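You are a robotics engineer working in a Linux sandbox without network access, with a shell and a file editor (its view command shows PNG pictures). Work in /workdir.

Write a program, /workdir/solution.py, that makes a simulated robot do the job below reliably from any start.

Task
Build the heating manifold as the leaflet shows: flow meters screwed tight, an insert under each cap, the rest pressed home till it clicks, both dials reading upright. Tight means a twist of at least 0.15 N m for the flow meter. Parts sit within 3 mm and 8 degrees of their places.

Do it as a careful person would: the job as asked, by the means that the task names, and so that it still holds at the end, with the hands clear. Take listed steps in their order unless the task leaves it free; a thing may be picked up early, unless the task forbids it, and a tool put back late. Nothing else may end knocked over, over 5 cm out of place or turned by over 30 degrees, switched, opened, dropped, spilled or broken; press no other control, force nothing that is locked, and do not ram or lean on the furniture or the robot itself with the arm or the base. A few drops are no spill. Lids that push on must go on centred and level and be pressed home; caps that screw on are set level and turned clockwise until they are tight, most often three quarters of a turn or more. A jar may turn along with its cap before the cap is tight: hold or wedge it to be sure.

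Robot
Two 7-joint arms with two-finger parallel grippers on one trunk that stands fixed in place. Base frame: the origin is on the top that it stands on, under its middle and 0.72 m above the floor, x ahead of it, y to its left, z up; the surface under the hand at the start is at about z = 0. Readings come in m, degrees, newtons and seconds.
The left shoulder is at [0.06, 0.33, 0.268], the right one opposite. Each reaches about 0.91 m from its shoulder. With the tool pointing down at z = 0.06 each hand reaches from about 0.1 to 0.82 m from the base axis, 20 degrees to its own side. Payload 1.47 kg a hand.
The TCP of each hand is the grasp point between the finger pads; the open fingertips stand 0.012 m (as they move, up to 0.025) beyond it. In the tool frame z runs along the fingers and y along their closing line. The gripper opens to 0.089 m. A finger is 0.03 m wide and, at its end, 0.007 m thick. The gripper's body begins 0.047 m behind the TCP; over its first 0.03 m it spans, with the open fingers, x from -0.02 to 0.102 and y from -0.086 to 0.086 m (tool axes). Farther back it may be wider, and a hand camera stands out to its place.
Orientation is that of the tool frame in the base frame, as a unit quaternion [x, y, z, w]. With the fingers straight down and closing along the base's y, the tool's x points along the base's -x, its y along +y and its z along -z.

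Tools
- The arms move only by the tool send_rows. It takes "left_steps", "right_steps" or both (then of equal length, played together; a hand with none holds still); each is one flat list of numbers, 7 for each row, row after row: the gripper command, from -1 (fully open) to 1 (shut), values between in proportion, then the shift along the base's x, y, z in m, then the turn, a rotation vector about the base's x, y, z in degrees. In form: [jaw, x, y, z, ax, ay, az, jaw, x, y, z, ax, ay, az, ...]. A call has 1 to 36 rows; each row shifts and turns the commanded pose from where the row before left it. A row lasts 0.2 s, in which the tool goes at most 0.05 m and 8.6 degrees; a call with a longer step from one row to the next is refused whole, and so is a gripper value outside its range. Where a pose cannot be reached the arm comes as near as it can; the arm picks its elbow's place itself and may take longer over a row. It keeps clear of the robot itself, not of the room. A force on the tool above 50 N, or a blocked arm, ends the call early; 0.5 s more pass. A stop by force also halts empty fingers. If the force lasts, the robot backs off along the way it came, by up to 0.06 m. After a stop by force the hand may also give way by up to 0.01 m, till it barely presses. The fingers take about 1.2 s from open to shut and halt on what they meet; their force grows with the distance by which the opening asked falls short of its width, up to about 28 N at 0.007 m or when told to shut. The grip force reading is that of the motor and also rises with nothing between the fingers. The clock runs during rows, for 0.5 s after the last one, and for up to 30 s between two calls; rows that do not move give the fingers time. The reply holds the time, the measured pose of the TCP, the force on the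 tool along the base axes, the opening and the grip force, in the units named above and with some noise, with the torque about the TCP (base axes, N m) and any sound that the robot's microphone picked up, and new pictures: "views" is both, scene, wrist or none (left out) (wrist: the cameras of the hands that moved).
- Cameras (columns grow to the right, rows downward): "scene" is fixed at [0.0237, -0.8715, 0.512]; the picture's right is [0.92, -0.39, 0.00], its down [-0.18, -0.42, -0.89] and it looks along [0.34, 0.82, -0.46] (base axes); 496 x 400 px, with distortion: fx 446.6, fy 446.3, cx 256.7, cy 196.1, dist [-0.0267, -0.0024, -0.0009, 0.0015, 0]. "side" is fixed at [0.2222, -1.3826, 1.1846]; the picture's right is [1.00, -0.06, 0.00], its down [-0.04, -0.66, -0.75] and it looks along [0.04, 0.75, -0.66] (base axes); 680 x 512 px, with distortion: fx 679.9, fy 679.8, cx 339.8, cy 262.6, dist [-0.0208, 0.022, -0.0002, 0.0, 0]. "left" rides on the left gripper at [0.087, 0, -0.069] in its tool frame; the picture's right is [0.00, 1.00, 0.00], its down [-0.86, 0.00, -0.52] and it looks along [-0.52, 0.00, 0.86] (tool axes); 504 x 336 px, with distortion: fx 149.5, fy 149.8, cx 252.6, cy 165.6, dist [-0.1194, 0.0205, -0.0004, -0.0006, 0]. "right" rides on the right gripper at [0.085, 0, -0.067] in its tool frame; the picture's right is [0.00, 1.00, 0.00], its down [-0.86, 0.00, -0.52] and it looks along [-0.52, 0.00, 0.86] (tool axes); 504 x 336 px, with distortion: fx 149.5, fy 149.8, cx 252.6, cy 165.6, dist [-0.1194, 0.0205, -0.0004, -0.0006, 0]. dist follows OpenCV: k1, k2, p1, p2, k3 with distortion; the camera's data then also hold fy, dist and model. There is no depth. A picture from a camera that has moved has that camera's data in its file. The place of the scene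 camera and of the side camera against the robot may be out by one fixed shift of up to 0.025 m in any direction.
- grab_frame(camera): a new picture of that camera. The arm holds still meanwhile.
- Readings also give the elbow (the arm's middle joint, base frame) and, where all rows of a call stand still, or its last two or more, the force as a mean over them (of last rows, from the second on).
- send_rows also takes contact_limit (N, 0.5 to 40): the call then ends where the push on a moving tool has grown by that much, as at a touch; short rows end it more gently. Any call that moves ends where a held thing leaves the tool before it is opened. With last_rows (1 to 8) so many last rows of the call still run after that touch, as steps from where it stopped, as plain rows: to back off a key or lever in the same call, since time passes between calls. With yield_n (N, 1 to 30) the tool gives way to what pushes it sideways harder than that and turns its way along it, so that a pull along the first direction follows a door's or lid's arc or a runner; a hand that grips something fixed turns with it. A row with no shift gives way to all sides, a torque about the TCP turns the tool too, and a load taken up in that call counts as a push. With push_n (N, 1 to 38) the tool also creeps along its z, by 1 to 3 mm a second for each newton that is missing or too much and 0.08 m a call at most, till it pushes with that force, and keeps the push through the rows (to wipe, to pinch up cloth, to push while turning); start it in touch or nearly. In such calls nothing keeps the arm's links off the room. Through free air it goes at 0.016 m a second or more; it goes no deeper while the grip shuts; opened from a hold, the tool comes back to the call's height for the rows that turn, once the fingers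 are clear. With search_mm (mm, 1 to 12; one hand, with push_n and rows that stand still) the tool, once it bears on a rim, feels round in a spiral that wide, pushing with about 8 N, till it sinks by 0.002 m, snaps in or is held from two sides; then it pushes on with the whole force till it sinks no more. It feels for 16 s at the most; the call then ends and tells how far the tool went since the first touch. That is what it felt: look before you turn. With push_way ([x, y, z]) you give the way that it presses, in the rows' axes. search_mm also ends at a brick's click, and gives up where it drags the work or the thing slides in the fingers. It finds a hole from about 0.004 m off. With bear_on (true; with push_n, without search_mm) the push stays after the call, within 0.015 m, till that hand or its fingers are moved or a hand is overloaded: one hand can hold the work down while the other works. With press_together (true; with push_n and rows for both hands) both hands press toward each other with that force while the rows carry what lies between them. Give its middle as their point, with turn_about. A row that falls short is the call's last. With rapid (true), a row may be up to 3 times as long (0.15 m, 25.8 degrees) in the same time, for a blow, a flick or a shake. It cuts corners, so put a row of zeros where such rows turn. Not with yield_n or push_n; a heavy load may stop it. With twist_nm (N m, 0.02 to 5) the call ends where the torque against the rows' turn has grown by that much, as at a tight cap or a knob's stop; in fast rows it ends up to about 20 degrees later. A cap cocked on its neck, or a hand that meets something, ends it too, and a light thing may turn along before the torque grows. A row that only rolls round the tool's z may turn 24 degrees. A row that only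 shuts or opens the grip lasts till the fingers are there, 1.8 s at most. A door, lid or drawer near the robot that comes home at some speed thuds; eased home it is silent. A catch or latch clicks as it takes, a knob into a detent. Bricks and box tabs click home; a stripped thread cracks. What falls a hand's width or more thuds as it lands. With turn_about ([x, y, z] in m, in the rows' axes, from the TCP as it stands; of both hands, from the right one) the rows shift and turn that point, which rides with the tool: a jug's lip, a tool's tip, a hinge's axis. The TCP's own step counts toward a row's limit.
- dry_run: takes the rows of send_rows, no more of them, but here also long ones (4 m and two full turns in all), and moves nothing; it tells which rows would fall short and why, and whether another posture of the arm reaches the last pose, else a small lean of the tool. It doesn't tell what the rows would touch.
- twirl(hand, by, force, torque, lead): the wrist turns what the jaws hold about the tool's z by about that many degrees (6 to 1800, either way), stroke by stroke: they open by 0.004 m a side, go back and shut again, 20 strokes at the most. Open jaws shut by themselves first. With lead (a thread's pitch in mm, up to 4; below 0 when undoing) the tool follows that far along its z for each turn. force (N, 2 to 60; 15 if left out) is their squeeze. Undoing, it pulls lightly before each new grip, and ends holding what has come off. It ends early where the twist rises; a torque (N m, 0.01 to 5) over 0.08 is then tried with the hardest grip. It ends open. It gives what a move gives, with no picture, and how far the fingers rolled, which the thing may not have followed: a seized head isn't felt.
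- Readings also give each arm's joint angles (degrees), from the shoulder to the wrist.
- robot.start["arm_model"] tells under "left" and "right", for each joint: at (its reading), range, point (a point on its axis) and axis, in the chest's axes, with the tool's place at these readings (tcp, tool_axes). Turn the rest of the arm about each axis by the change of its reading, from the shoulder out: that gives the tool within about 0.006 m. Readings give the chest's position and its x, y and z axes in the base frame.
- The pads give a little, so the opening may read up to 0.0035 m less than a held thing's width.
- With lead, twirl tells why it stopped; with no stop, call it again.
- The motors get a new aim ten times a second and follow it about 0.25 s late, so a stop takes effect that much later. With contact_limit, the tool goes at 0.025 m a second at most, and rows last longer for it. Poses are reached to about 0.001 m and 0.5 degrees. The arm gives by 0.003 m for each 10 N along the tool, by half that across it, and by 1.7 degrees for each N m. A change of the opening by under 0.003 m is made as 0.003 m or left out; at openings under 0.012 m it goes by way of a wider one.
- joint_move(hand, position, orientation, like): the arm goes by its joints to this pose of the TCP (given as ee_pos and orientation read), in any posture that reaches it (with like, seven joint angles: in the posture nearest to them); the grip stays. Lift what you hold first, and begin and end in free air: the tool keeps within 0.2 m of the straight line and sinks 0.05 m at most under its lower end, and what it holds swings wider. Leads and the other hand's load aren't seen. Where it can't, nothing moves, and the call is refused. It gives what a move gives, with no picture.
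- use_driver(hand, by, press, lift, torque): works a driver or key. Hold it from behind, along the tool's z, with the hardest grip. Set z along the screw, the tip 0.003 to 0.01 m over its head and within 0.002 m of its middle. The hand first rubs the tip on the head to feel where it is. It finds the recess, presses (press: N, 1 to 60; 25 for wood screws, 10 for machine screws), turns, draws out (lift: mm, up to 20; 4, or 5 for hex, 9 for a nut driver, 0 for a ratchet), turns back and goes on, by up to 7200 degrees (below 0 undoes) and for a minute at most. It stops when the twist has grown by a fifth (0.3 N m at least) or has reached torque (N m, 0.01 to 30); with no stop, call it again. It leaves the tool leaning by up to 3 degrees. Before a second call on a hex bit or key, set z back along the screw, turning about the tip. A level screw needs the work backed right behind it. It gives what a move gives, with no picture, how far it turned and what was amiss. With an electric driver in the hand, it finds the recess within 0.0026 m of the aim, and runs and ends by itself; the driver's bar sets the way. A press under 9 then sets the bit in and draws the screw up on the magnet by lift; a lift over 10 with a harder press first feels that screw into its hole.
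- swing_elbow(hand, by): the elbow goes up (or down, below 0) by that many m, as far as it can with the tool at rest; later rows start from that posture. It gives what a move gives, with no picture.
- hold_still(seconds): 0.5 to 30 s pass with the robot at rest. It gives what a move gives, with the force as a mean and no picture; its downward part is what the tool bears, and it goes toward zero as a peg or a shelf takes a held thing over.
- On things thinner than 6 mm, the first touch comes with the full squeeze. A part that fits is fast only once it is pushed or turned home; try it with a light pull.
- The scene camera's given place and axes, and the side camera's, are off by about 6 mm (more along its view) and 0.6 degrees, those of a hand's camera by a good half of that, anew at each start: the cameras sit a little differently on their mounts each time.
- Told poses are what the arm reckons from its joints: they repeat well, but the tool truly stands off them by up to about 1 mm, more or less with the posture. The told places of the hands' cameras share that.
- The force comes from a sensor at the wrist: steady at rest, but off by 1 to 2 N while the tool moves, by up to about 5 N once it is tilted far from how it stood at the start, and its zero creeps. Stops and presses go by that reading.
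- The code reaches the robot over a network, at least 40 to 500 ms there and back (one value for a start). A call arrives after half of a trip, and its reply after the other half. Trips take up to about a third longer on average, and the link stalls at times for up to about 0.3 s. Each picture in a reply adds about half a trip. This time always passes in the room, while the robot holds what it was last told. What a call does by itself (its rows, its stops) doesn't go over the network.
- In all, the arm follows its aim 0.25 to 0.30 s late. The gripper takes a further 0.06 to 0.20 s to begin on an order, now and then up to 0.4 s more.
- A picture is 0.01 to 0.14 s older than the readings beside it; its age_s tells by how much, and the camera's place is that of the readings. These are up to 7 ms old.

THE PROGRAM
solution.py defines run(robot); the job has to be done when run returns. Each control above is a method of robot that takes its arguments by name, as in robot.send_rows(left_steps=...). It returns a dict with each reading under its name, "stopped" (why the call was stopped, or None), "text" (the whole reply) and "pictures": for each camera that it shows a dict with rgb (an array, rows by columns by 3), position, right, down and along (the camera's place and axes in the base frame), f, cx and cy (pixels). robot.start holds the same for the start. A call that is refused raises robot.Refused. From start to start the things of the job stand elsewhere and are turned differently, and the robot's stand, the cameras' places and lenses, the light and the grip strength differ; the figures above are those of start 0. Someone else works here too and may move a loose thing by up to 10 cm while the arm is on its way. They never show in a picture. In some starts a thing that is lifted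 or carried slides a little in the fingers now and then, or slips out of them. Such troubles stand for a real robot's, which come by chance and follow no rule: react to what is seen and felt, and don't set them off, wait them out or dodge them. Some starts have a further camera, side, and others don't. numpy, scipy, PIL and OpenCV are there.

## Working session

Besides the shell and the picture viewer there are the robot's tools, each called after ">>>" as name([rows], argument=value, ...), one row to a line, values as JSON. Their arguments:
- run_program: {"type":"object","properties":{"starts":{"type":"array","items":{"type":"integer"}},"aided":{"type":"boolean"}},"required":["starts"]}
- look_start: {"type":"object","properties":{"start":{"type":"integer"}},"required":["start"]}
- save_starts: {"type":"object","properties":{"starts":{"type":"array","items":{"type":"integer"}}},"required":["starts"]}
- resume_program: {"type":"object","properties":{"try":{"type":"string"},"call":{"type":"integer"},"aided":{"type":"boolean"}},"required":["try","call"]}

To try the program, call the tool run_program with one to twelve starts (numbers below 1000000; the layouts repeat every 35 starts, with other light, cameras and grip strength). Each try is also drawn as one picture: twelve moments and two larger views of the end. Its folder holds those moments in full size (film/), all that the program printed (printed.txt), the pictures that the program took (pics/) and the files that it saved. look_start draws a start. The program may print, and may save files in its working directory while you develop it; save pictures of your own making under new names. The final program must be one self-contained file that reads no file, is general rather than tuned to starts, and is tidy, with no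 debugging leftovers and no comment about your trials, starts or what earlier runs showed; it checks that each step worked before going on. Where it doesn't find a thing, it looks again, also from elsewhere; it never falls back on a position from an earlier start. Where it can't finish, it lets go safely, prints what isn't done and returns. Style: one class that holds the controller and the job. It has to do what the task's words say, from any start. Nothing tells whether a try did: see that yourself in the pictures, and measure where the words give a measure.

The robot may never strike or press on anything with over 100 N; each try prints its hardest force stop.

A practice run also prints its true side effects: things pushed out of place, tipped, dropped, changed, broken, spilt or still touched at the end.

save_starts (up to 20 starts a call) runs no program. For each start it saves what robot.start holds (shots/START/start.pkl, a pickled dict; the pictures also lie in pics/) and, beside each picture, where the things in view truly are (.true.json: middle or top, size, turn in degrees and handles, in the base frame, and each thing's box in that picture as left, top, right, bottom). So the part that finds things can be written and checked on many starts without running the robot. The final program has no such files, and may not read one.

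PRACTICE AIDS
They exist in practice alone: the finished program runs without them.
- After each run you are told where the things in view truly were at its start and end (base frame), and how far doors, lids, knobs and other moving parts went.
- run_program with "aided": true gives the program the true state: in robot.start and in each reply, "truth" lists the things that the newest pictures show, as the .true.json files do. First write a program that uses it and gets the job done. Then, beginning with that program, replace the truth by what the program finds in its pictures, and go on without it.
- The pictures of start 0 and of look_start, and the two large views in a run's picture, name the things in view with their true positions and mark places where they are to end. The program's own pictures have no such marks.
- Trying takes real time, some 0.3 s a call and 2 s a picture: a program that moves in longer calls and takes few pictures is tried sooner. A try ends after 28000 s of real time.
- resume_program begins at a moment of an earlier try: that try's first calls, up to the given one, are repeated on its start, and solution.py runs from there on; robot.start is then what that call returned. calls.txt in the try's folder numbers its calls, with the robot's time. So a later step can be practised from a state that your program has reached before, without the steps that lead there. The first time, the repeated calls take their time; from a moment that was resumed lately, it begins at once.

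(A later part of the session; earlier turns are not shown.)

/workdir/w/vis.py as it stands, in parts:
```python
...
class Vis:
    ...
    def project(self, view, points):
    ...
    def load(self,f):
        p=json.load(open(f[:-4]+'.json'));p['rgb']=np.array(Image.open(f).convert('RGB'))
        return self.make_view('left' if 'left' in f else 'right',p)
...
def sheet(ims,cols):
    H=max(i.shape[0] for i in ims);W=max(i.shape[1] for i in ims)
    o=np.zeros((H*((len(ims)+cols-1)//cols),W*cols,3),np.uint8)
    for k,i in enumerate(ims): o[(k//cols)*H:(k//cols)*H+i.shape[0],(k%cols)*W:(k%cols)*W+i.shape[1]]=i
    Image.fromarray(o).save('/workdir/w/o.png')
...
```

```bash
cd /workdir; cat runs/011_start0/printed.txt | cut -c1-420; for d in runs/011_*; do echo $d; grep -E "^(press|twirl|refused|Trace)" $d/printed.txt | sed 's/stopped in row . (.* hand)//; s/the commanded pose is now the measured one//' | cut -c1-300; done
```

```text
park [ 0.24583018 -0.32988512  0.6267032 ] [-0.3, -20.0, 0.3, 60.0, -0.1, 139.9, -0.1] 3.8
park [0.24581291 0.33008173 0.62675194] [2.2, -20.3, -1.0, 60.2, -0.7, 139.8, 0.7] 3.9000000000000004
refused it found no way there; nothing moved
jq right [   7.  -10.   -5.  137.   17.   56. -106.] [11.2, -10.5, -9.3, 136.8, 15.8, 56.3, -105.2] 3.3 [-0.3  0.1 -0.3] None
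jq right [-88.  15.  90. 143.   0.  38. -96.] [-88.4, 16.4, 90.1, 143.2, -2.1, 38.6, -94.5] 3.0 [-0.2  0.1 -0.1] None
every row is in reach
down real 27 t 22.3 p [0.4469, -0.27, 0.0312] yaw -82.5 F [0.3, -0.2, 0.4] T [0.01, 0.05, 0.01] w 0.0304 0.0 stop None []
[-63.8, 22.3, 63.4, 144.3, -11.3, 28.4, -89.5]
shut real 30 t 24.1 p [0.4467, -0.2699, 0.0312] yaw -82.5 F [0.3, -0.1, 0.4] T [0.01, 0.05, 0.02] w 0.016 27.8 stop None []
up real 37 t 27.2 p [0.4465, -0.2694, 0.1909] yaw -82.0 F [0.5, 0.3, 0.0] T [-0.03, 0.06, 0.02] w 0.016 27.7 stop None []
[-112.6, 25.0, 118.4, 136.1, -8.4, 56.8, -85.5]
Traceback (most recent call last):
  File "solution.py", line 144, in run
    job([0.446,-0.265],tl(-82,15),0.03,0.003,False,[X+0.065,Y+0.2075+0.001],tl(-86,15),0.071,0.015)
    ~~~^^^^^^^^^^^^^^^^^^^^^^^^^^^^^^^^^^^^^^^^^^^^^^^^^^^^^^^^^^^^^^^^^^^^^^^^^^^^^^^^^^^^^^^^^^^^
  File "solution.py", line 140, in job
    jq(b,h,p+UP*0.09,R2,flip2);jq(b,h,p+UP*gap,R2,flip2);b.pic(h);print('seat',p)
    ~~^^^^^^^^^^^^^^^^^^^^^^^^
  File "solution.py", line 119, in jq
    b.st=b.r.joint_move(hand=h,position=[float(x) for x in p],orientation=[float(x) for x in R.as_quat()],like=[float(x) for x in q])
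         ~~~~~~~~~~~~~~^^^^^^^^^^^^^^^^^^^^^^^^^^^^^^^^^^^^^^^^^^^^^^^^^^^^^^^^^^^^^^^^^^^^^^^^^^^^^^^^^^^^^^^^^^^^^^^^^^^^^^^^^^^^^^
Refused: it found no way there; nothing moved
runs/011_start0
refused it found no way there; nothing moved
Traceback (most recent call last):
runs/011_start105
refused it found no way there; nothing moved
press real 53 t 35.8 p [0.3882, 0.1595, 0.1023] yaw -87.4 F [0.4, 0.7, -0.3] T [-0.02, -0.04, 0.0] w 0.016 25.7 stop : it sank and bears again, or is held from two sides;  [('the right tool went since the first touch', [0.0003, -0.0013, -0.0102]), ('heard', 'snap')]
press real 86 t 59.7 p [0.3882, 0.1025, 0.1126] yaw -109.9 F [0.4, 0.9, 0.8] T [-0.06, 0.03, -0.01] w 0.0401 26.0 stop : it sank and bears again, or is held from two sides;  [('the right tool went since the first touch', [-0.0003, -0.0005, -0.0178]), ('heard', 'snap')]
press real 119 t 81.4 p [0.3881, 0.0405, 0.1138] yaw 120.2 F [0.6, 0.0, 0.7] T [0.0, 0.06, -0.01] w 0.0268 25.9 stop : it sank and bears again, or is held from two sides;  [('the left tool went since the first touch', [-0.0005, 0.0007, -0.0052])]
twirl real 217 t 145.6 p [0.3873, 0.0407, 0.1092] yaw -10.1 F [0.1, 0.2, 0.0] T [-0.02, 0.01, 0.0] w 0.0409 0.0 stop None [('fingers rolled', 1030.0), ('strokes', 7)]
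twirl real 257 t 168.3 p [0.3883, 0.0405, 0.1094] yaw -177.1 F [-0.1, 0.3, -0.4] T [-0.05, -0.02, 0.0] w 0.0405 0.1 stop the twist at the wrist rose to the torque asked for [('fingers rolled', 40.0), ('strokes', 2)]
twirl real 274 t 180.9 p [0.3879, 0.0405, 0.1093] yaw 168.7 F [-0.2, 0.1, -0.4] T [-0.02, -0.02, 0.0] w 0.0395 0.1 stop the twist at the wrist rose to the torque asked for [('fingers rolled', 1.0), ('strokes', 2)]
twirl real 327 t 210.5 p [0.3884, 0.0402, 0.1093] yaw 138.7 F [0.1, 0.5, -0.4] T [-0.08, 0.03, 0.01] w 0.0409 0.1 stop it turns too hard, or the strokes slip, at about 0.58 N m [('fingers rolled', 192.0), ('strokes', 4)]
twirl real 375 t 239.7 p [0.3884, 0.04, 0.1096] yaw 116.7 F [0.0, 0.6, -0.5] T [-0.1, 0.0, 0.01] w 0.0409 0.0 stop it turns too hard, or the strokes slip, at about 0.54 N m [('fingers rolled', 170.0), ('strokes', 4)]
runs/011_start140
refused it found no way there; nothing moved
press real 55 t 34.4 p [0.3886, 0.1592, 0.1011] yaw -87.1 F [0.9, 0.0, 0.0] T [-0.01, 0.06, 0.02] w 0.016 27.9 stop : it sank and bears again, or is held from two sides;  [('the right tool went since the first touch', [0.0, -0.0017, -0.0104]), ('heard', 'snap')]
press real 101 t 62.2 p [0.3879, 0.1018, 0.1105] yaw -109.9 F [0.1, 0.3, 0.4] T [-0.1, 0.03, 0.0] w 0.04 27.8 stop : it sank and bears again, or is held from two sides;  [('the right tool went since the first touch', [-0.0004, -0.0006, -0.0012]), ('heard', 'snap')]
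press real 131 t 83.1 p [0.3877, 0.0401, 0.1141] yaw 119.9 F [-0.2, -0.3, 0.5] T [-0.02, -0.06, 0.0] w 0.0268 27.5 stop : it sank and bears again, or is held from two sides;  [('the left tool went since the first touch', [-0.0015, 0.0011, -0.0065])]
twirl real 226 t 147.1 p [0.3877, 0.0393, 0.1105] yaw -10.6 F [-0.4, -0.1, -0.4] T [0.01, -0.06, 0.0] w 0.0408 0.0 stop None [('fingers rolled', 1030.0), ('strokes', 7)]
twirl real 270 t 170.2 p [0.3877, 0.0394, 0.1102] yaw -176.0 F [-0.2, -0.1, 0.0] T [0.0, -0.03, 0.01] w 0.0404 0.0 stop the twist at the wrist rose to the torque asked for [('fingers rolled', 30.0), ('strokes', 2)]
twirl real 292 t 183.1 p [0.3875, 0.0395, 0.1102] yaw 169.7 F [-0.3, -0.1, -0.3] T [0.01, -0.05, 0.01] w 0.0396 0.1 stop the twist at the wrist rose to the torque asked for [('fingers rolled', 10.0), ('strokes', 2)]
twirl real 343 t 213.2 p [0.3874, 0.0396, 0.1104] yaw 139.1 F [-0.5, -0.2, -0.5] T [0.02, -0.08, 0.01] w 0.0408 0.0 stop it turns too hard, or the strokes slip, at about 0.53 N m [('fingers rolled', 192.0), ('strokes', 4)]
twirl real 395 t 242.5 p [0.3877, 0.0395, 0.11] yaw 90.5 F [-0.4, -0.2, -0.2] T [0.01, -0.06, 0.01] w 0.0404 0.0 stop it turns too hard, or the strokes slip, at about 0.51 N m [('fingers rolled', 196.0), ('strokes', 4)]
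runs/011_start175
refused it found no way there; nothing moved
press real 71 t 37.1 p [0.3873, 0.1586, 0.1015] yaw -86.6 F [-0.3, 0.8, 1.1] T [0.0, 0.06, 0.0] w 0.0159 28.0 stop : it sank and bears again, or is held from two sides;  [('the right tool went since the first touch', [-0.001, -0.0024, -0.0109]), ('heard', 'snap')]
press real 108 t 59.8 p [0.3869, 0.1022, 0.111] yaw -110.0 F [0.1, 0.8, 1.0] T [-0.01, 0.06, 0.0] w 0.04 27.2 stop : it sank and bears again, or is held from two sides;  [('the right tool went since the first touch', [-0.0013, -0.0006, -0.0189]), ('heard', 'snap')]
press real 137 t 80.6 p [0.388, 0.0403, 0.1141] yaw 120.0 F [0.2, -0.3, 0.4] T [0.04, -0.03, 0.0] w 0.0267 27.8 stop : it sank and bears again, or is held from two sides;  [('the left tool went since the first touch', [-0.0011, 0.0013, -0.0064])]
twirl real 234 t 144.4 p [0.3876, 0.0403, 0.1092] yaw -10.6 F [-0.2, 0.2, -0.2] T [-0.03, -0.03, -0.01] w 0.0409 0.0 stop None [('fingers rolled', 1030.0), ('strokes', 7)]
twirl real 277 t 167.5 p [0.3879, 0.0401, 0.109] yaw -176.2 F [0.0, 0.3, 0.1] T [-0.05, 0.0, 0.0] w 0.0403 0.2 stop the twist at the wrist rose to the torque asked for [('fingers rolled', 31.0), ('strokes', 2)]
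twirl real 296 t 179.8 p [0.3881, 0.0402, 0.109] yaw 172.8 F [-0.1, 0.2, 0.1] T [-0.04, -0.01, -0.01] w 0.0397 0.1 stop the twist at the wrist rose to the torque asked for [('fingers rolled', 1.0), ('strokes', 2)]
twirl real 348 t 209.6 p [0.3883, 0.0397, 0.1099] yaw 115.7 F [-0.4, 0.0, -0.4] T [0.0, -0.06, -0.01] w 0.0403 0.1 stop it turns too hard, or the strokes slip, at about 0.58 N m [('fingers rolled', 219.0), ('strokes', 4)]
twirl real 398 t 238.2 p [0.3881, 0.0413, 0.11] yaw 87.7 F [0.2, 0.0, -0.1] T [-0.01, 0.03, -0.01] w 0.0403 0.0 stop it turns too hard, or the strokes slip, at about 0.53 N m [('fingers rolled', 194.0), ('strokes', 4)]
runs/011_start210
refused it found no way there; nothing moved
press real 50 t 31.6 p [0.3881, 0.1604, 0.1024] yaw -86.5 F [0.4, 0.4, 0.3] T [-0.04, -0.02, -0.02] w 0.016 28.1 stop : it sank and bears again, or is held from two sides;  [('the right tool went since the first touch', [0.0, -0.0009, -0.0094]), ('heard', 'snap')]
press real 95 t 59.2 p [0.3884, 0.1027, 0.1108] yaw -109.9 F [-0.2, 0.2, 0.8] T [0.0, -0.02, 0.0] w 0.0401 27.5 stop : it sank and bears again, or is held from two sides;  [('the right tool went since the first touch', [-0.0003, -0.0007, -0.0012]), ('heard', 'snap')]
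press real 120 t 78.5 p [0.3875, 0.0405, 0.1143] yaw 120.0 F [1.0, 0.0, 0.4] T [0.04, 0.09, 0.0] w 0.0268 28.3 stop : it sank and bears again, or is held from two sides;  [('the left tool went since the first touch', [-0.0009, 0.0013, -0.0062])]
twirl real 201 t 142.9 p [0.3878, 0.0402, 0.1099] yaw -10.8 F [0.3, 0.0, 0.0] T [-0.01, 0.04, 0.0] w 0.0409 0.1 stop None [('fingers rolled', 1030.0), ('strokes', 7)]
twirl real 238 t 165.3 p [0.3873, 0.0403, 0.1096] yaw -175.8 F [0.1, 0.2, -0.1] T [-0.03, 0.03, 0.0] w 0.0405 0.0 stop the twist at the wrist rose to the torque asked for [('fingers rolled', 31.0), ('strokes', 2)]
twirl real 260 t 177.9 p [0.3881, 0.0402, 0.1095] yaw 172.7 F [0.1, 0.3, 0.0] T [-0.05, 0.03, 0.0] w 0.0395 0.1 stop the twist at the wrist rose to the torque asked for [('fingers rolled', 1.0), ('strokes', 2)]
twirl real 313 t 210.5 p [0.3877, 0.0406, 0.1101] yaw 95.6 F [0.4, 0.3, -0.2] T [-0.04, 0.07, 0.0] w 0.0395 0.1 stop it turns too hard, or the strokes slip, at about 0.57 N m [('fingers rolled', 218.0), ('strokes', 4)]
twirl real 362 t 239.9 p [0.3877, 0.04, 0.1103] yaw 70.1 F [0.4, 0.2, 0.0] T [-0.02, 0.06, 0.01] w 0.0405 0.0 stop it turns too hard, or the strokes slip, at about 0.56 N m [('fingers rolled', 174.0), ('strokes', 4)]
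runs/011_start245
refused it found no way there; nothing moved
press real 52 t 33.1 p [0.388, 0.1607, 0.1035] yaw -86.6 F [1.2, -0.8, -0.2] T [0.12, 0.0, -0.01] w 0.0159 27.8 stop : it sank and bears again, or is held from two sides;  [('the right tool went since the first touch', [-0.0002, -0.0004, -0.009]), ('heard', 'snap')]
press real 80 t 54.5 p [0.3878, 0.1025, 0.1114] yaw -110.1 F [0.0, -0.3, 0.9] T [0.07, 0.03, -0.01] w 0.04 27.8 stop : it sank and bears again, or is held from two sides;  [('the right tool went since the first touch', [-0.0003, -0.0002, -0.018]), ('heard', 'snap')]
press real 113 t 75.5 p [0.3879, 0.04, 0.1144] yaw 120.1 F [-0.2, -0.5, 0.4] T [0.0, -0.02, -0.01] w 0.0266 27.9 stop : it sank and bears again, or is held from two sides;  [('the left tool went since the first touch', [-0.0013, 0.0001, -0.0058])]
twirl real 208 t 139.8 p [0.3881, 0.0394, 0.1089] yaw -10.0 F [0.0, -0.2, -0.4] T [0.03, 0.01, 0.0] w 0.0407 0.0 stop None [('fingers rolled', 1030.0), ('strokes', 7)]
twirl real 247 t 162.6 p [0.3881, 0.0394, 0.1085] yaw -175.1 F [0.2, -0.2, -0.4] T [0.02, 0.05, 0.0] w 0.0403 0.1 stop the twist at the wrist rose to the torque asked for [('fingers rolled', 31.0), ('strokes', 2)]
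twirl real 267 t 175.1 p [0.3882, 0.0394, 0.1085] yaw 173.9 F [0.2, 0.0, -0.4] T [-0.01, 0.02, 0.01] w 0.0403 0.0 stop the twist at the wrist rose to the torque asked for [('fingers rolled', 1.0), ('strokes', 2)]
twirl real 314 t 205.6 p [0.3877, 0.0399, 0.1089] yaw 117.7 F [0.3, 0.0, -0.4] T [-0.01, 0.05, 0.0] w 0.0407 0.1 stop it turns too hard, or the strokes slip, at about 0.57 N m [('fingers rolled', 218.0), ('strokes', 4)]
twirl real 363 t 234.8 p [0.3879, 0.0401, 0.1088] yaw 90.8 F [0.5, -0.1, -0.5] T [0.01, 0.07, -0.01] w 0.0403 0.1 stop it turns too hard, or the strokes slip, at about 0.56 N m [('fingers rolled', 193.0), ('strokes', 4)]
runs/011_start35
refused it found no way there; nothing moved
press real 65 t 39.9 p [0.3879, 0.1594, 0.1015] yaw -87.4 F [-0.1, 0.6, 1.4] T [0.0, -0.01, 0.01] w 0.016 27.5 stop : it sank and bears again, or is held from two sides;  [('the right tool went since the first touch', [-0.0003, -0.002, -0.0106]), ('heard', 'snap')]
press real 111 t 73.0 p [0.3878, 0.1017, 0.1116] yaw -109.9 F [-0.3, 0.0, 0.7] T [0.0, -0.01, 0.0] w 0.0399 27.3 stop : it sank and bears again, or is held from two sides;  [('the right tool went since the first touch', [-0.0003, -0.001, -0.0012]), ('heard', 'snap')]
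press real 140 t 95.9 p [0.3877, 0.0403, 0.1133] yaw 119.7 F [0.3, 0.3, 0.9] T [0.0, 0.01, 0.01] w 0.027 27.6 stop : it sank and bears again, or is held from two sides;  [('the left tool went since the first touch', [-0.0009, 0.0014, -0.006])]
twirl real 226 t 160.1 p [0.3878, 0.0402, 0.1092] yaw -10.4 F [-0.1, 0.0, 0.5] T [0.01, -0.02, 0.01] w 0.0407 0.1 stop None [('fingers rolled', 1030.0), ('strokes', 7)]
twirl real 264 t 183.0 p [0.3883, 0.0402, 0.1087] yaw -177.7 F [0.1, 0.4, 0.0] T [-0.05, 0.01, 0.01] w 0.0403 0.1 stop the twist at the wrist rose to the torque asked for [('fingers rolled', 40.0), ('strokes', 2)]
twirl real 282 t 196.3 p [0.389, 0.0399, 0.1087] yaw 171.4 F [0.0, 0.2, 0.1] T [-0.03, -0.01, 0.01] w 0.0395 0.0 stop the twist at the wrist rose to the torque asked for [('fingers rolled', 0.0), ('strokes', 2)]
twirl real 332 t 226.6 p [0.3885, 0.0396, 0.1083] yaw 115.9 F [-0.6, 0.2, 0.2] T [-0.02, -0.08, 0.01] w 0.0403 0.1 stop it turns too hard, or the strokes slip, at about 0.55 N m [('fingers rolled', 218.0), ('strokes', 4)]
twirl real 376 t 255.8 p [0.388, 0.0399, 0.1082] yaw 91.1 F [-0.5, -0.1, 0.1] T [0.02, -0.08, 0.01] w 0.0403 0.1 stop it turns too hard, or the strokes slip, at about 0.54 N m [('fingers rolled', 191.0), ('strokes', 4)]
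runs/011_start70
refused it found no way there; nothing moved
press real 77 t 35.8 p [0.3886, 0.1592, 0.1026] yaw -87.5 F [1.4, 0.6, -1.3] T [0.09, -0.02, -0.03] w 0.016 27.9 stop : it sank and bears again, or is held from two sides;  [('the right tool went since the first touch', [0.0006, -0.0017, -0.0105]), ('heard', 'snap')]
press real 119 t 63.9 p [0.3884, 0.1023, 0.1114] yaw -110.0 F [0.3, 0.4, -0.1] T [0.01, -0.01, 0.02] w 0.04 27.1 stop : it sank and bears again, or is held from two sides;  [('the right tool went since the first touch', [-0.0002, -0.0009, -0.0012]), ('heard', 'snap')]
press real 146 t 84.9 p [0.3872, 0.0408, 0.1142] yaw 120.0 F [-0.6, 0.1, 0.3] T [-0.01, -0.06, 0.0] w 0.0268 27.5 stop : it sank and bears again, or is held from two sides;  [('the left tool went since the first touch', [-0.0015, 0.0009, -0.0064])]
twirl real 227 t 148.9 p [0.3872, 0.04, 0.1091] yaw -10.6 F [-0.1, -0.1, -0.5] T [0.0, 0.0, -0.02] w 0.0408 0.2 stop None [('fingers rolled', 1030.0), ('strokes', 7)]
twirl real 269 t 171.8 p [0.3877, 0.0403, 0.1083] yaw -175.8 F [-0.2, 0.0, -0.1] T [-0.01, -0.02, -0.01] w 0.0404 0.0 stop the twist at the wrist rose to the torque asked for [('fingers rolled', 30.0), ('strokes', 2)]
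twirl real 290 t 184.4 p [0.3873, 0.0403, 0.1081] yaw 173.1 F [-0.3, -0.1, -0.3] T [0.01, -0.04, -0.02] w 0.0396 0.1 stop the twist at the wrist rose to the torque asked for [('fingers rolled', 1.0), ('strokes', 2)]
twirl real 349 t 217.1 p [0.3873, 0.0411, 0.1096] yaw 78.6 F [-0.3, -0.1, -0.1] T [0.02, -0.05, -0.01] w 0.0396 0.1 stop it turns too hard, or the strokes slip, at about 0.54 N m [('fingers rolled', 233.0), ('strokes', 4)]
twirl real 398 t 245.8 p [0.3872, 0.0405, 0.11] yaw 89.5 F [-0.4, -0.3, 0.2] T [0.05, -0.06, -0.01] w 0.0404 0.0 stop it turns too hard, or the strokes slip, at about 0.46 N m [('fingers rolled', 137.0), ('strokes', 4)]
```

```bash
cd /workdir/w; cat > m4.py <<'EOF'
from vis import *
V=Vis()
def top(f,c,half=0.028,res=0.0002):
    vw=V.load(f);a=np.arange(half,-half,-res)
    P=np.array(c)+a[:,None,None]*np.array([1,0,0])+a[None,:,None]*np.array([0,1,0])
    uv=V.project(vw,P).astype(np.float32)
    return np.clip(cv2.remap(vw.rgb,uv[...,0],uv[...,1],cv2.INTER_CUBIC),0,255).astype(np.uint8)
ims=[]
for s in (35,70,105,140,175,210,245):
    fs=sorted(glob.glob(f'../runs/011_start{s}/pics/*right.png'))[-4:]
    ims+=[top(fs[0],[.293,-.406,.04]),top(fs[0],[.2905,-.478,.04]),top(fs[1],[.293,-.406,.04]),top(fs[2],[.388,.1025,.124]),top(fs[3],[.388,.1025,.099])]
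sheet([ims[i*5+j] for j in range(5) for i in range(7)],7)
EOF
python3 m4.py
```

```text
(no output)
```

View /workdir/w/o.png

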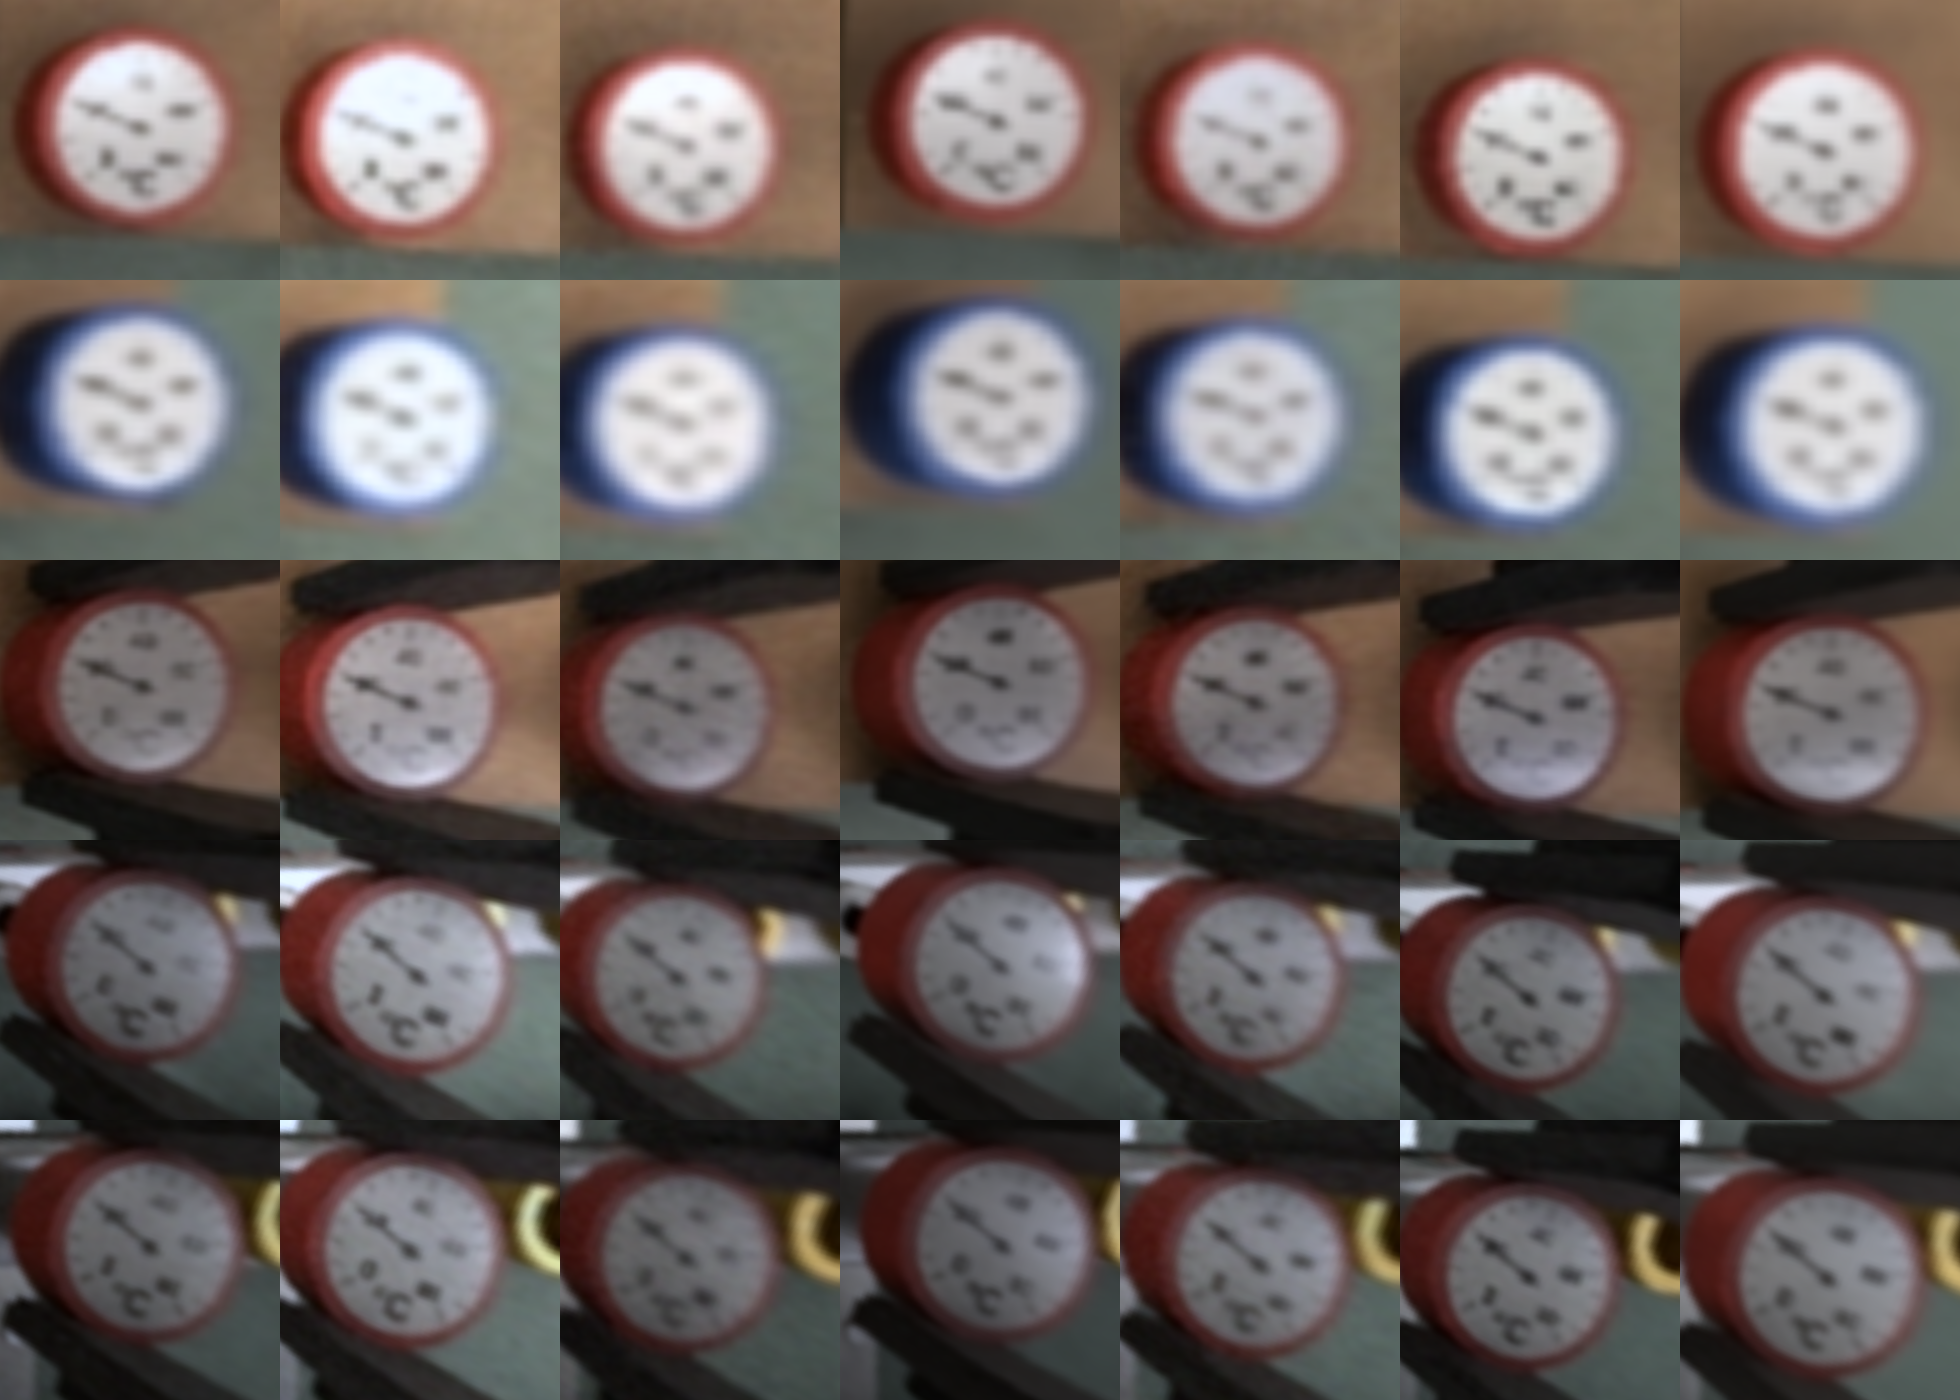

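```bash
cd /workdir; ls; ls w; wc -l w/*.py; cat w/base.py
```

```text
pics
runs
shots
solution.py
start0
w
all.txt
base.py
cam.py
fit1.py
fit2.py
fit3.py
k1.py
k2.py
k3.py
k4.py
k5.py
leaf.py
m.png
m1.py
m2.png
m2.py
m3.py
m4.py
man.pkl
mont.py
o.png
o1.png
orth.py
par0.pkl
rng.py
summ.py
t1.py
t2.py
t3.py
t4.py
truth.pkl
vis.py
  120 w/base.py
   30 w/cam.py
   69 w/fit1.py
   23 w/fit2.py
   23 w/fit3.py
   11 w/k1.py
   29 w/k2.py
   28 w/k3.py
   22 w/k4.py
    7 w/k5.py
   15 w/leaf.py
    7 w/m1.py
   18 w/m2.py
   17 w/m3.py
   12 w/m4.py
   15 w/mont.py
   14 w/orth.py
   11 w/rng.py
   10 w/summ.py
   12 w/t1.py
   34 w/t2.py
   18 w/t3.py
   19 w/t4.py
  147 w/vis.py
  711 total
import numpy as np, cv2, pickle, json, time
from scipy.spatial.transform import Rotation as Rot
DOWN=Rot.from_quat([0,1,0,0])
def ori(yaw=0,pitch=0,roll=0):
    return Rot.from_euler('z',yaw,degrees=True)*Rot.from_euler('y',-pitch,degrees=True)*Rot.from_euler('x',roll,degrees=True)*DOWN
class B:
    def __init__(s,robot):
        s.r=robot; s.st=robot.start; s.jaw={'left':-1,'right':-1}
    def pos(s,h): return np.array(s.st[h+'_ee_pos'])
    def rot(s,h): return Rot.from_quat(s.st[h+'_orientation'])
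    def show(s,h,tag=''):
        st=s.st
        print(tag,'t',st['clock'],'p',st[h+'_ee_pos'],'q',st[h+'_orientation'],'F',st[h+'_wrist_force'],'T',st[h+'_torque'],'w',st[h+'_gripper_width'],st[h+'_grasp_force'],'stop',st['stopped'],[ (k,v) for k,v in st.items() if not k.startswith(('left','right','chest','head')) and k not in('text','pictures','clock','stopped','truth','arm_model')])
    def rows(s,h,rows,**k):
        s.st=s.r.send_rows(**{h+'_steps':[float(x) for r in rows for x in r]},**k); return s.st
    def go(s,h,p=None,R=None,step=0.04,tail=1,**k):
        p=s.pos(h) if p is None else np.array(p,float)
        d=p-s.pos(h); rv=np.zeros(3) if R is None else (R*s.rot(h).inv()).as_rotvec(degrees=True)
        n=int(max(1,np.ceil(np.linalg.norm(d)/step),np.ceil(np.linalg.norm(rv)/8)))
        rows=[[s.jaw[h],*(d/n),*(rv/n)]]*n+[[s.jaw[h],0,0,0,0,0,0]]*tail
        while len(rows)>36:
            s.rows(h,rows[:36],**k); rows=rows[36:]
            if s.st['stopped']: return s.st
        return s.rows(h,rows,**k)
    def grip(s,h,w,n=1):
        s.jaw[h]=float(np.clip(1-2*w/0.0888,-1,1)); return s.rows(h,[[s.jaw[h],0,0,0,0,0,0]]*n)
    def pic(s,h):
        r=s.r.grab_frame(camera=h); return r

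class Arm:
    def __init__(s,m,chest):
        s.at=np.array(m['at']);s.rng=np.array(m['range']);s.P=np.array(m['point'])+chest;s.A=np.array(m['axis'],float)
        s.A/=np.linalg.norm(s.A,axis=1)[:,None]
        s.tcp=np.array(m['tcp'])+chest;s.R=np.array(m['tool_axes']).T
        s.sg=np.sign(s.A[0,2])
    def fk(s,q):
        R=np.eye(3);t=np.zeros(3);P=[];A=[]
        Rs=Rot.from_rotvec(s.A*np.radians(np.array(q)-s.at)[:,None]).as_matrix()
        for i in range(7):
            P.append(R@s.P[i]+t);A.append(R@s.A[i])
            t=t+R@(s.P[i]-Rs[i]@s.P[i]);R=R@Rs[i]
        return R@s.tcp+t,R@s.R,np.array(P),np.array(A)
    def ik(s,p,R,q3=0):
        R=R.as_matrix();p=np.array(p,float)
        az=np.degrees(np.arctan2(*(p-s.P[0])[1::-1]))
        yaw=np.degrees(np.arctan2(-R[1,0],-R[0,0]))
        q=np.array([s.sg*az,0,q3,100,0,80,(s.sg*(az-yaw))%360-180.])
        idx=[0,1,3,4,5,6]
        for it in range(60):
            x,Rq,P,A=s.fk(q)
            e=np.r_[p-x,0.3*Rot.from_matrix(R@Rq.T).as_rotvec()]
            if np.linalg.norm(e)<2e-4: return q
            J=np.c_[np.cross(A,x-P),0.3*A].T[:,idx]
            d=np.degrees(J.T@np.linalg.solve(J@J.T+1e-4*np.eye(6),e))
            q[idx]+=d*min(1,20/np.abs(d).max());q=np.clip(q,s.rng[:,0],s.rng[:,1])
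        return None
def arms(st): return {h:Arm(st['arm_model'][h],np.array(st['chest position'])) for h in('left','right')}
def jm(b,h,p,R):
    q=arms(b.r.start if 'arm_model' in b.r.start else b.st0)[h].ik(p,R)
    b.st=b.r.joint_move(hand=h,position=[float(x) for x in p],orientation=[float(x) for x in R.as_quat()],like=[float(x) for x in q])
    print('jm',h,q.round(0),b.st[h+'_joint angles'],b.st['clock'],b.st['stopped'])
def ik2(s,p,R,q3,flip,fix=2):
    R=R.as_matrix();p=np.array(p,float)
    az=np.degrees(np.arctan2(*(p-s.P[0])[1::-1]))
    yaw=np.degrees(np.arctan2(-R[1,0],-R[0,0]))
    q=np.array([s.sg*az-q3,-20,q3,150,flip,-40 if abs(flip)>100 else 40,(s.sg*(az-yaw)+flip)%360-180.])
    idx=[i for i in range(7) if i!=fix]
    for it in range(100):
        x,Rq,P,A=s.fk(q)
        e=np.r_[p-x,0.3*Rot.from_matrix(R@Rq.T).as_rotvec()]
        if np.linalg.norm(e)<2e-4: return (q+180)%360-180+np.array([0,0,0,360*(q[3]>180),0,0,0])
        J=np.c_[np.cross(A,x-P),0.3*A].T[:,idx]
        d=np.degrees(J.T@np.linalg.solve(J@J.T+1e-4*np.eye(6),e))
        q[idx]+=d*min(1,20/np.abs(d).max())
    return None
def say(b,h,tag):
    st=b.st
    extra=[(k,v) for k,v in st.items() if not k.startswith(('left_','right_','chest','head')) and k not in('text','pictures','clock','stopped','truth','arm_model')]
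    print(tag,'t',st['clock'],'p',st[h+'_ee_pos'],'yaw',round(float((b.rot(h)*DOWN.inv()).as_euler('zyx',degrees=True)[0]),1),'F',st[h+'_wrist_force'],'T',st[h+'_torque'],'w',st[h+'_gripper_width'],st[h+'_grasp_force'],'stop',st['stopped'],extra)
T0=time.time()
_say=say
def say(b,h,tag):
    st=b.st
    extra=[(k,v) for k,v in st.items() if not k.startswith(('left','right','chest','head','stopped')) and k not in('text','pictures','clock','truth','arm_model')]
    print(tag,'real',round(time.time()-T0),'t',st['clock'],'p',st[h+'_ee_pos'],'yaw',round(float((b.rot(h)*DOWN.inv()).as_euler('zyx',degrees=True)[0]),1),'F',st[h+'_wrist_force'],'T',st[h+'_torque'],'w',st[h+'_gripper_width'],st[h+'_grasp_force'],'stop',str(st['stopped'])[:150],extra)
def fetch(b,h,xy,z,yaw,w):
    R=ori(yaw);jm(b,h,[*xy,0.17],R)
    b.jaw[h]=1-2*w/0.0888
    b.go(h,[*xy,z],R,step=0.02);b.grip(h,0,1);say(b,h,'shut')
    b.go(h,[*xy,0.18],R,step=0.04,tail=0)
def press(b,h,xy,z,yaw,w,**k):
    R=ori(yaw);jm(b,h,[*xy,0.18],R)
    b.go(h,[*xy,z],R,tail=1);say(b,h,'above');b.pic(h)
    b.rows(h,[[1,0,0,0,0,0,0]]*k.pop('n',3),**k);say(b,h,'press');b.pic(h)
    b.grip(h,w);say(b,h,'open');b.go(h,[*xy,0.19],R,step=0.04,tail=0)
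def turn(axis,a):
    a=np.radians(np.asarray(a,float));c,s=np.cos(a),np.sin(a);R=np.zeros(a.shape+(3,3));i,j=(axis+1)%3,(axis+2)%3
    R[...,axis,axis]=1;R[...,i,i]=R[...,j,j]=c;R[...,j,i]=s;R[...,i,j]=-s;return R
def allik(h,p,R):
    sg=-1 if h=='left' else 1;S=np.array([0.06,-0.33*sg,0.268])
    q7=np.repeat(np.arange(-160,161,2.),4);n=len(q7);b5=np.tile([1,1,-1,-1],n//4);b2=np.tile([1,-1],n//2)
    R6=R@np.diag([-1,-1,1.])@turn(2,-q7*sg);d=p-R6@[-0.076,0,0.2452]-S;L=np.linalg.norm(d,axis=1)
    u=np.array([0.0525,0,0.293]);f=np.array([-0.0775,0,0.3425])
    with np.errstate(invalid='ignore'):
        q4=np.degrees(np.arccos((L**2-u@u-f@f)/2/np.linalg.norm(u)/np.linalg.norm(f))+np.arctan2(u[0],u[2])-np.arctan2(f[0],f[2]))
        d4=turn(1,-q4)@u+f;e=np.einsum('ni,nij->nj',d,R6)
        q6=np.arctan2(-e[:,0],e[:,2])+b5*np.arccos(d4[:,2]/np.hypot(e[:,0],e[:,2]));q6=np.degrees(q6)
        R5=R6@turn(1,-q6);g=np.einsum('ni,nij->nj',d,R5)
        q5=np.degrees(np.arctan2(-g[:,1]*np.sign(d4[:,0]),g[:,0]*np.sign(d4[:,0])))
        R3=R5@turn(2,-q5)@turn(1,-q4)
        q2=b2*np.arccos(R3[:,2,2]);q1=np.arctan2(b2*R3[:,1,2],b2*R3[:,0,2]);q3=np.arctan2(b2*R3[:,2,1],-b2*R3[:,2,0])
    q=np.c_[sg*np.degrees(q1),np.degrees(q2),sg*np.degrees(q3),q4,sg*q5,(q6+180)%360-180,q7]
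    return q[np.all((q>[-170,-110,-170,25,-168,-90,-170])&(q<[170,110,170,176,168,170,170]),axis=1)]
def tl(yaw,tilt): return Rot.from_euler('z',yaw,degrees=True)*DOWN*Rot.from_euler('y',tilt,degrees=True)
def jq(b,h,p,R,flip=False):
    q=allik(h,np.array(p,float),R.as_matrix());q=q[(np.abs(q[:,4])>90)==flip]
    q=q[np.argmin(np.abs(q[:,2])+np.abs(np.abs(q[:,4])-(155 if flip else 0)))]
    t=b.st['clock']
    b.st=b.r.joint_move(hand=h,position=[float(x) for x in p],orientation=[float(x) for x in R.as_quat()],like=[float(x) for x in q])
    print('jq',h,q.round(0),b.st[h+'_joint angles'],round(b.st['clock']-t,1),((b.pos(h)-p)*1000).round(1),b.st['stopped'])
```

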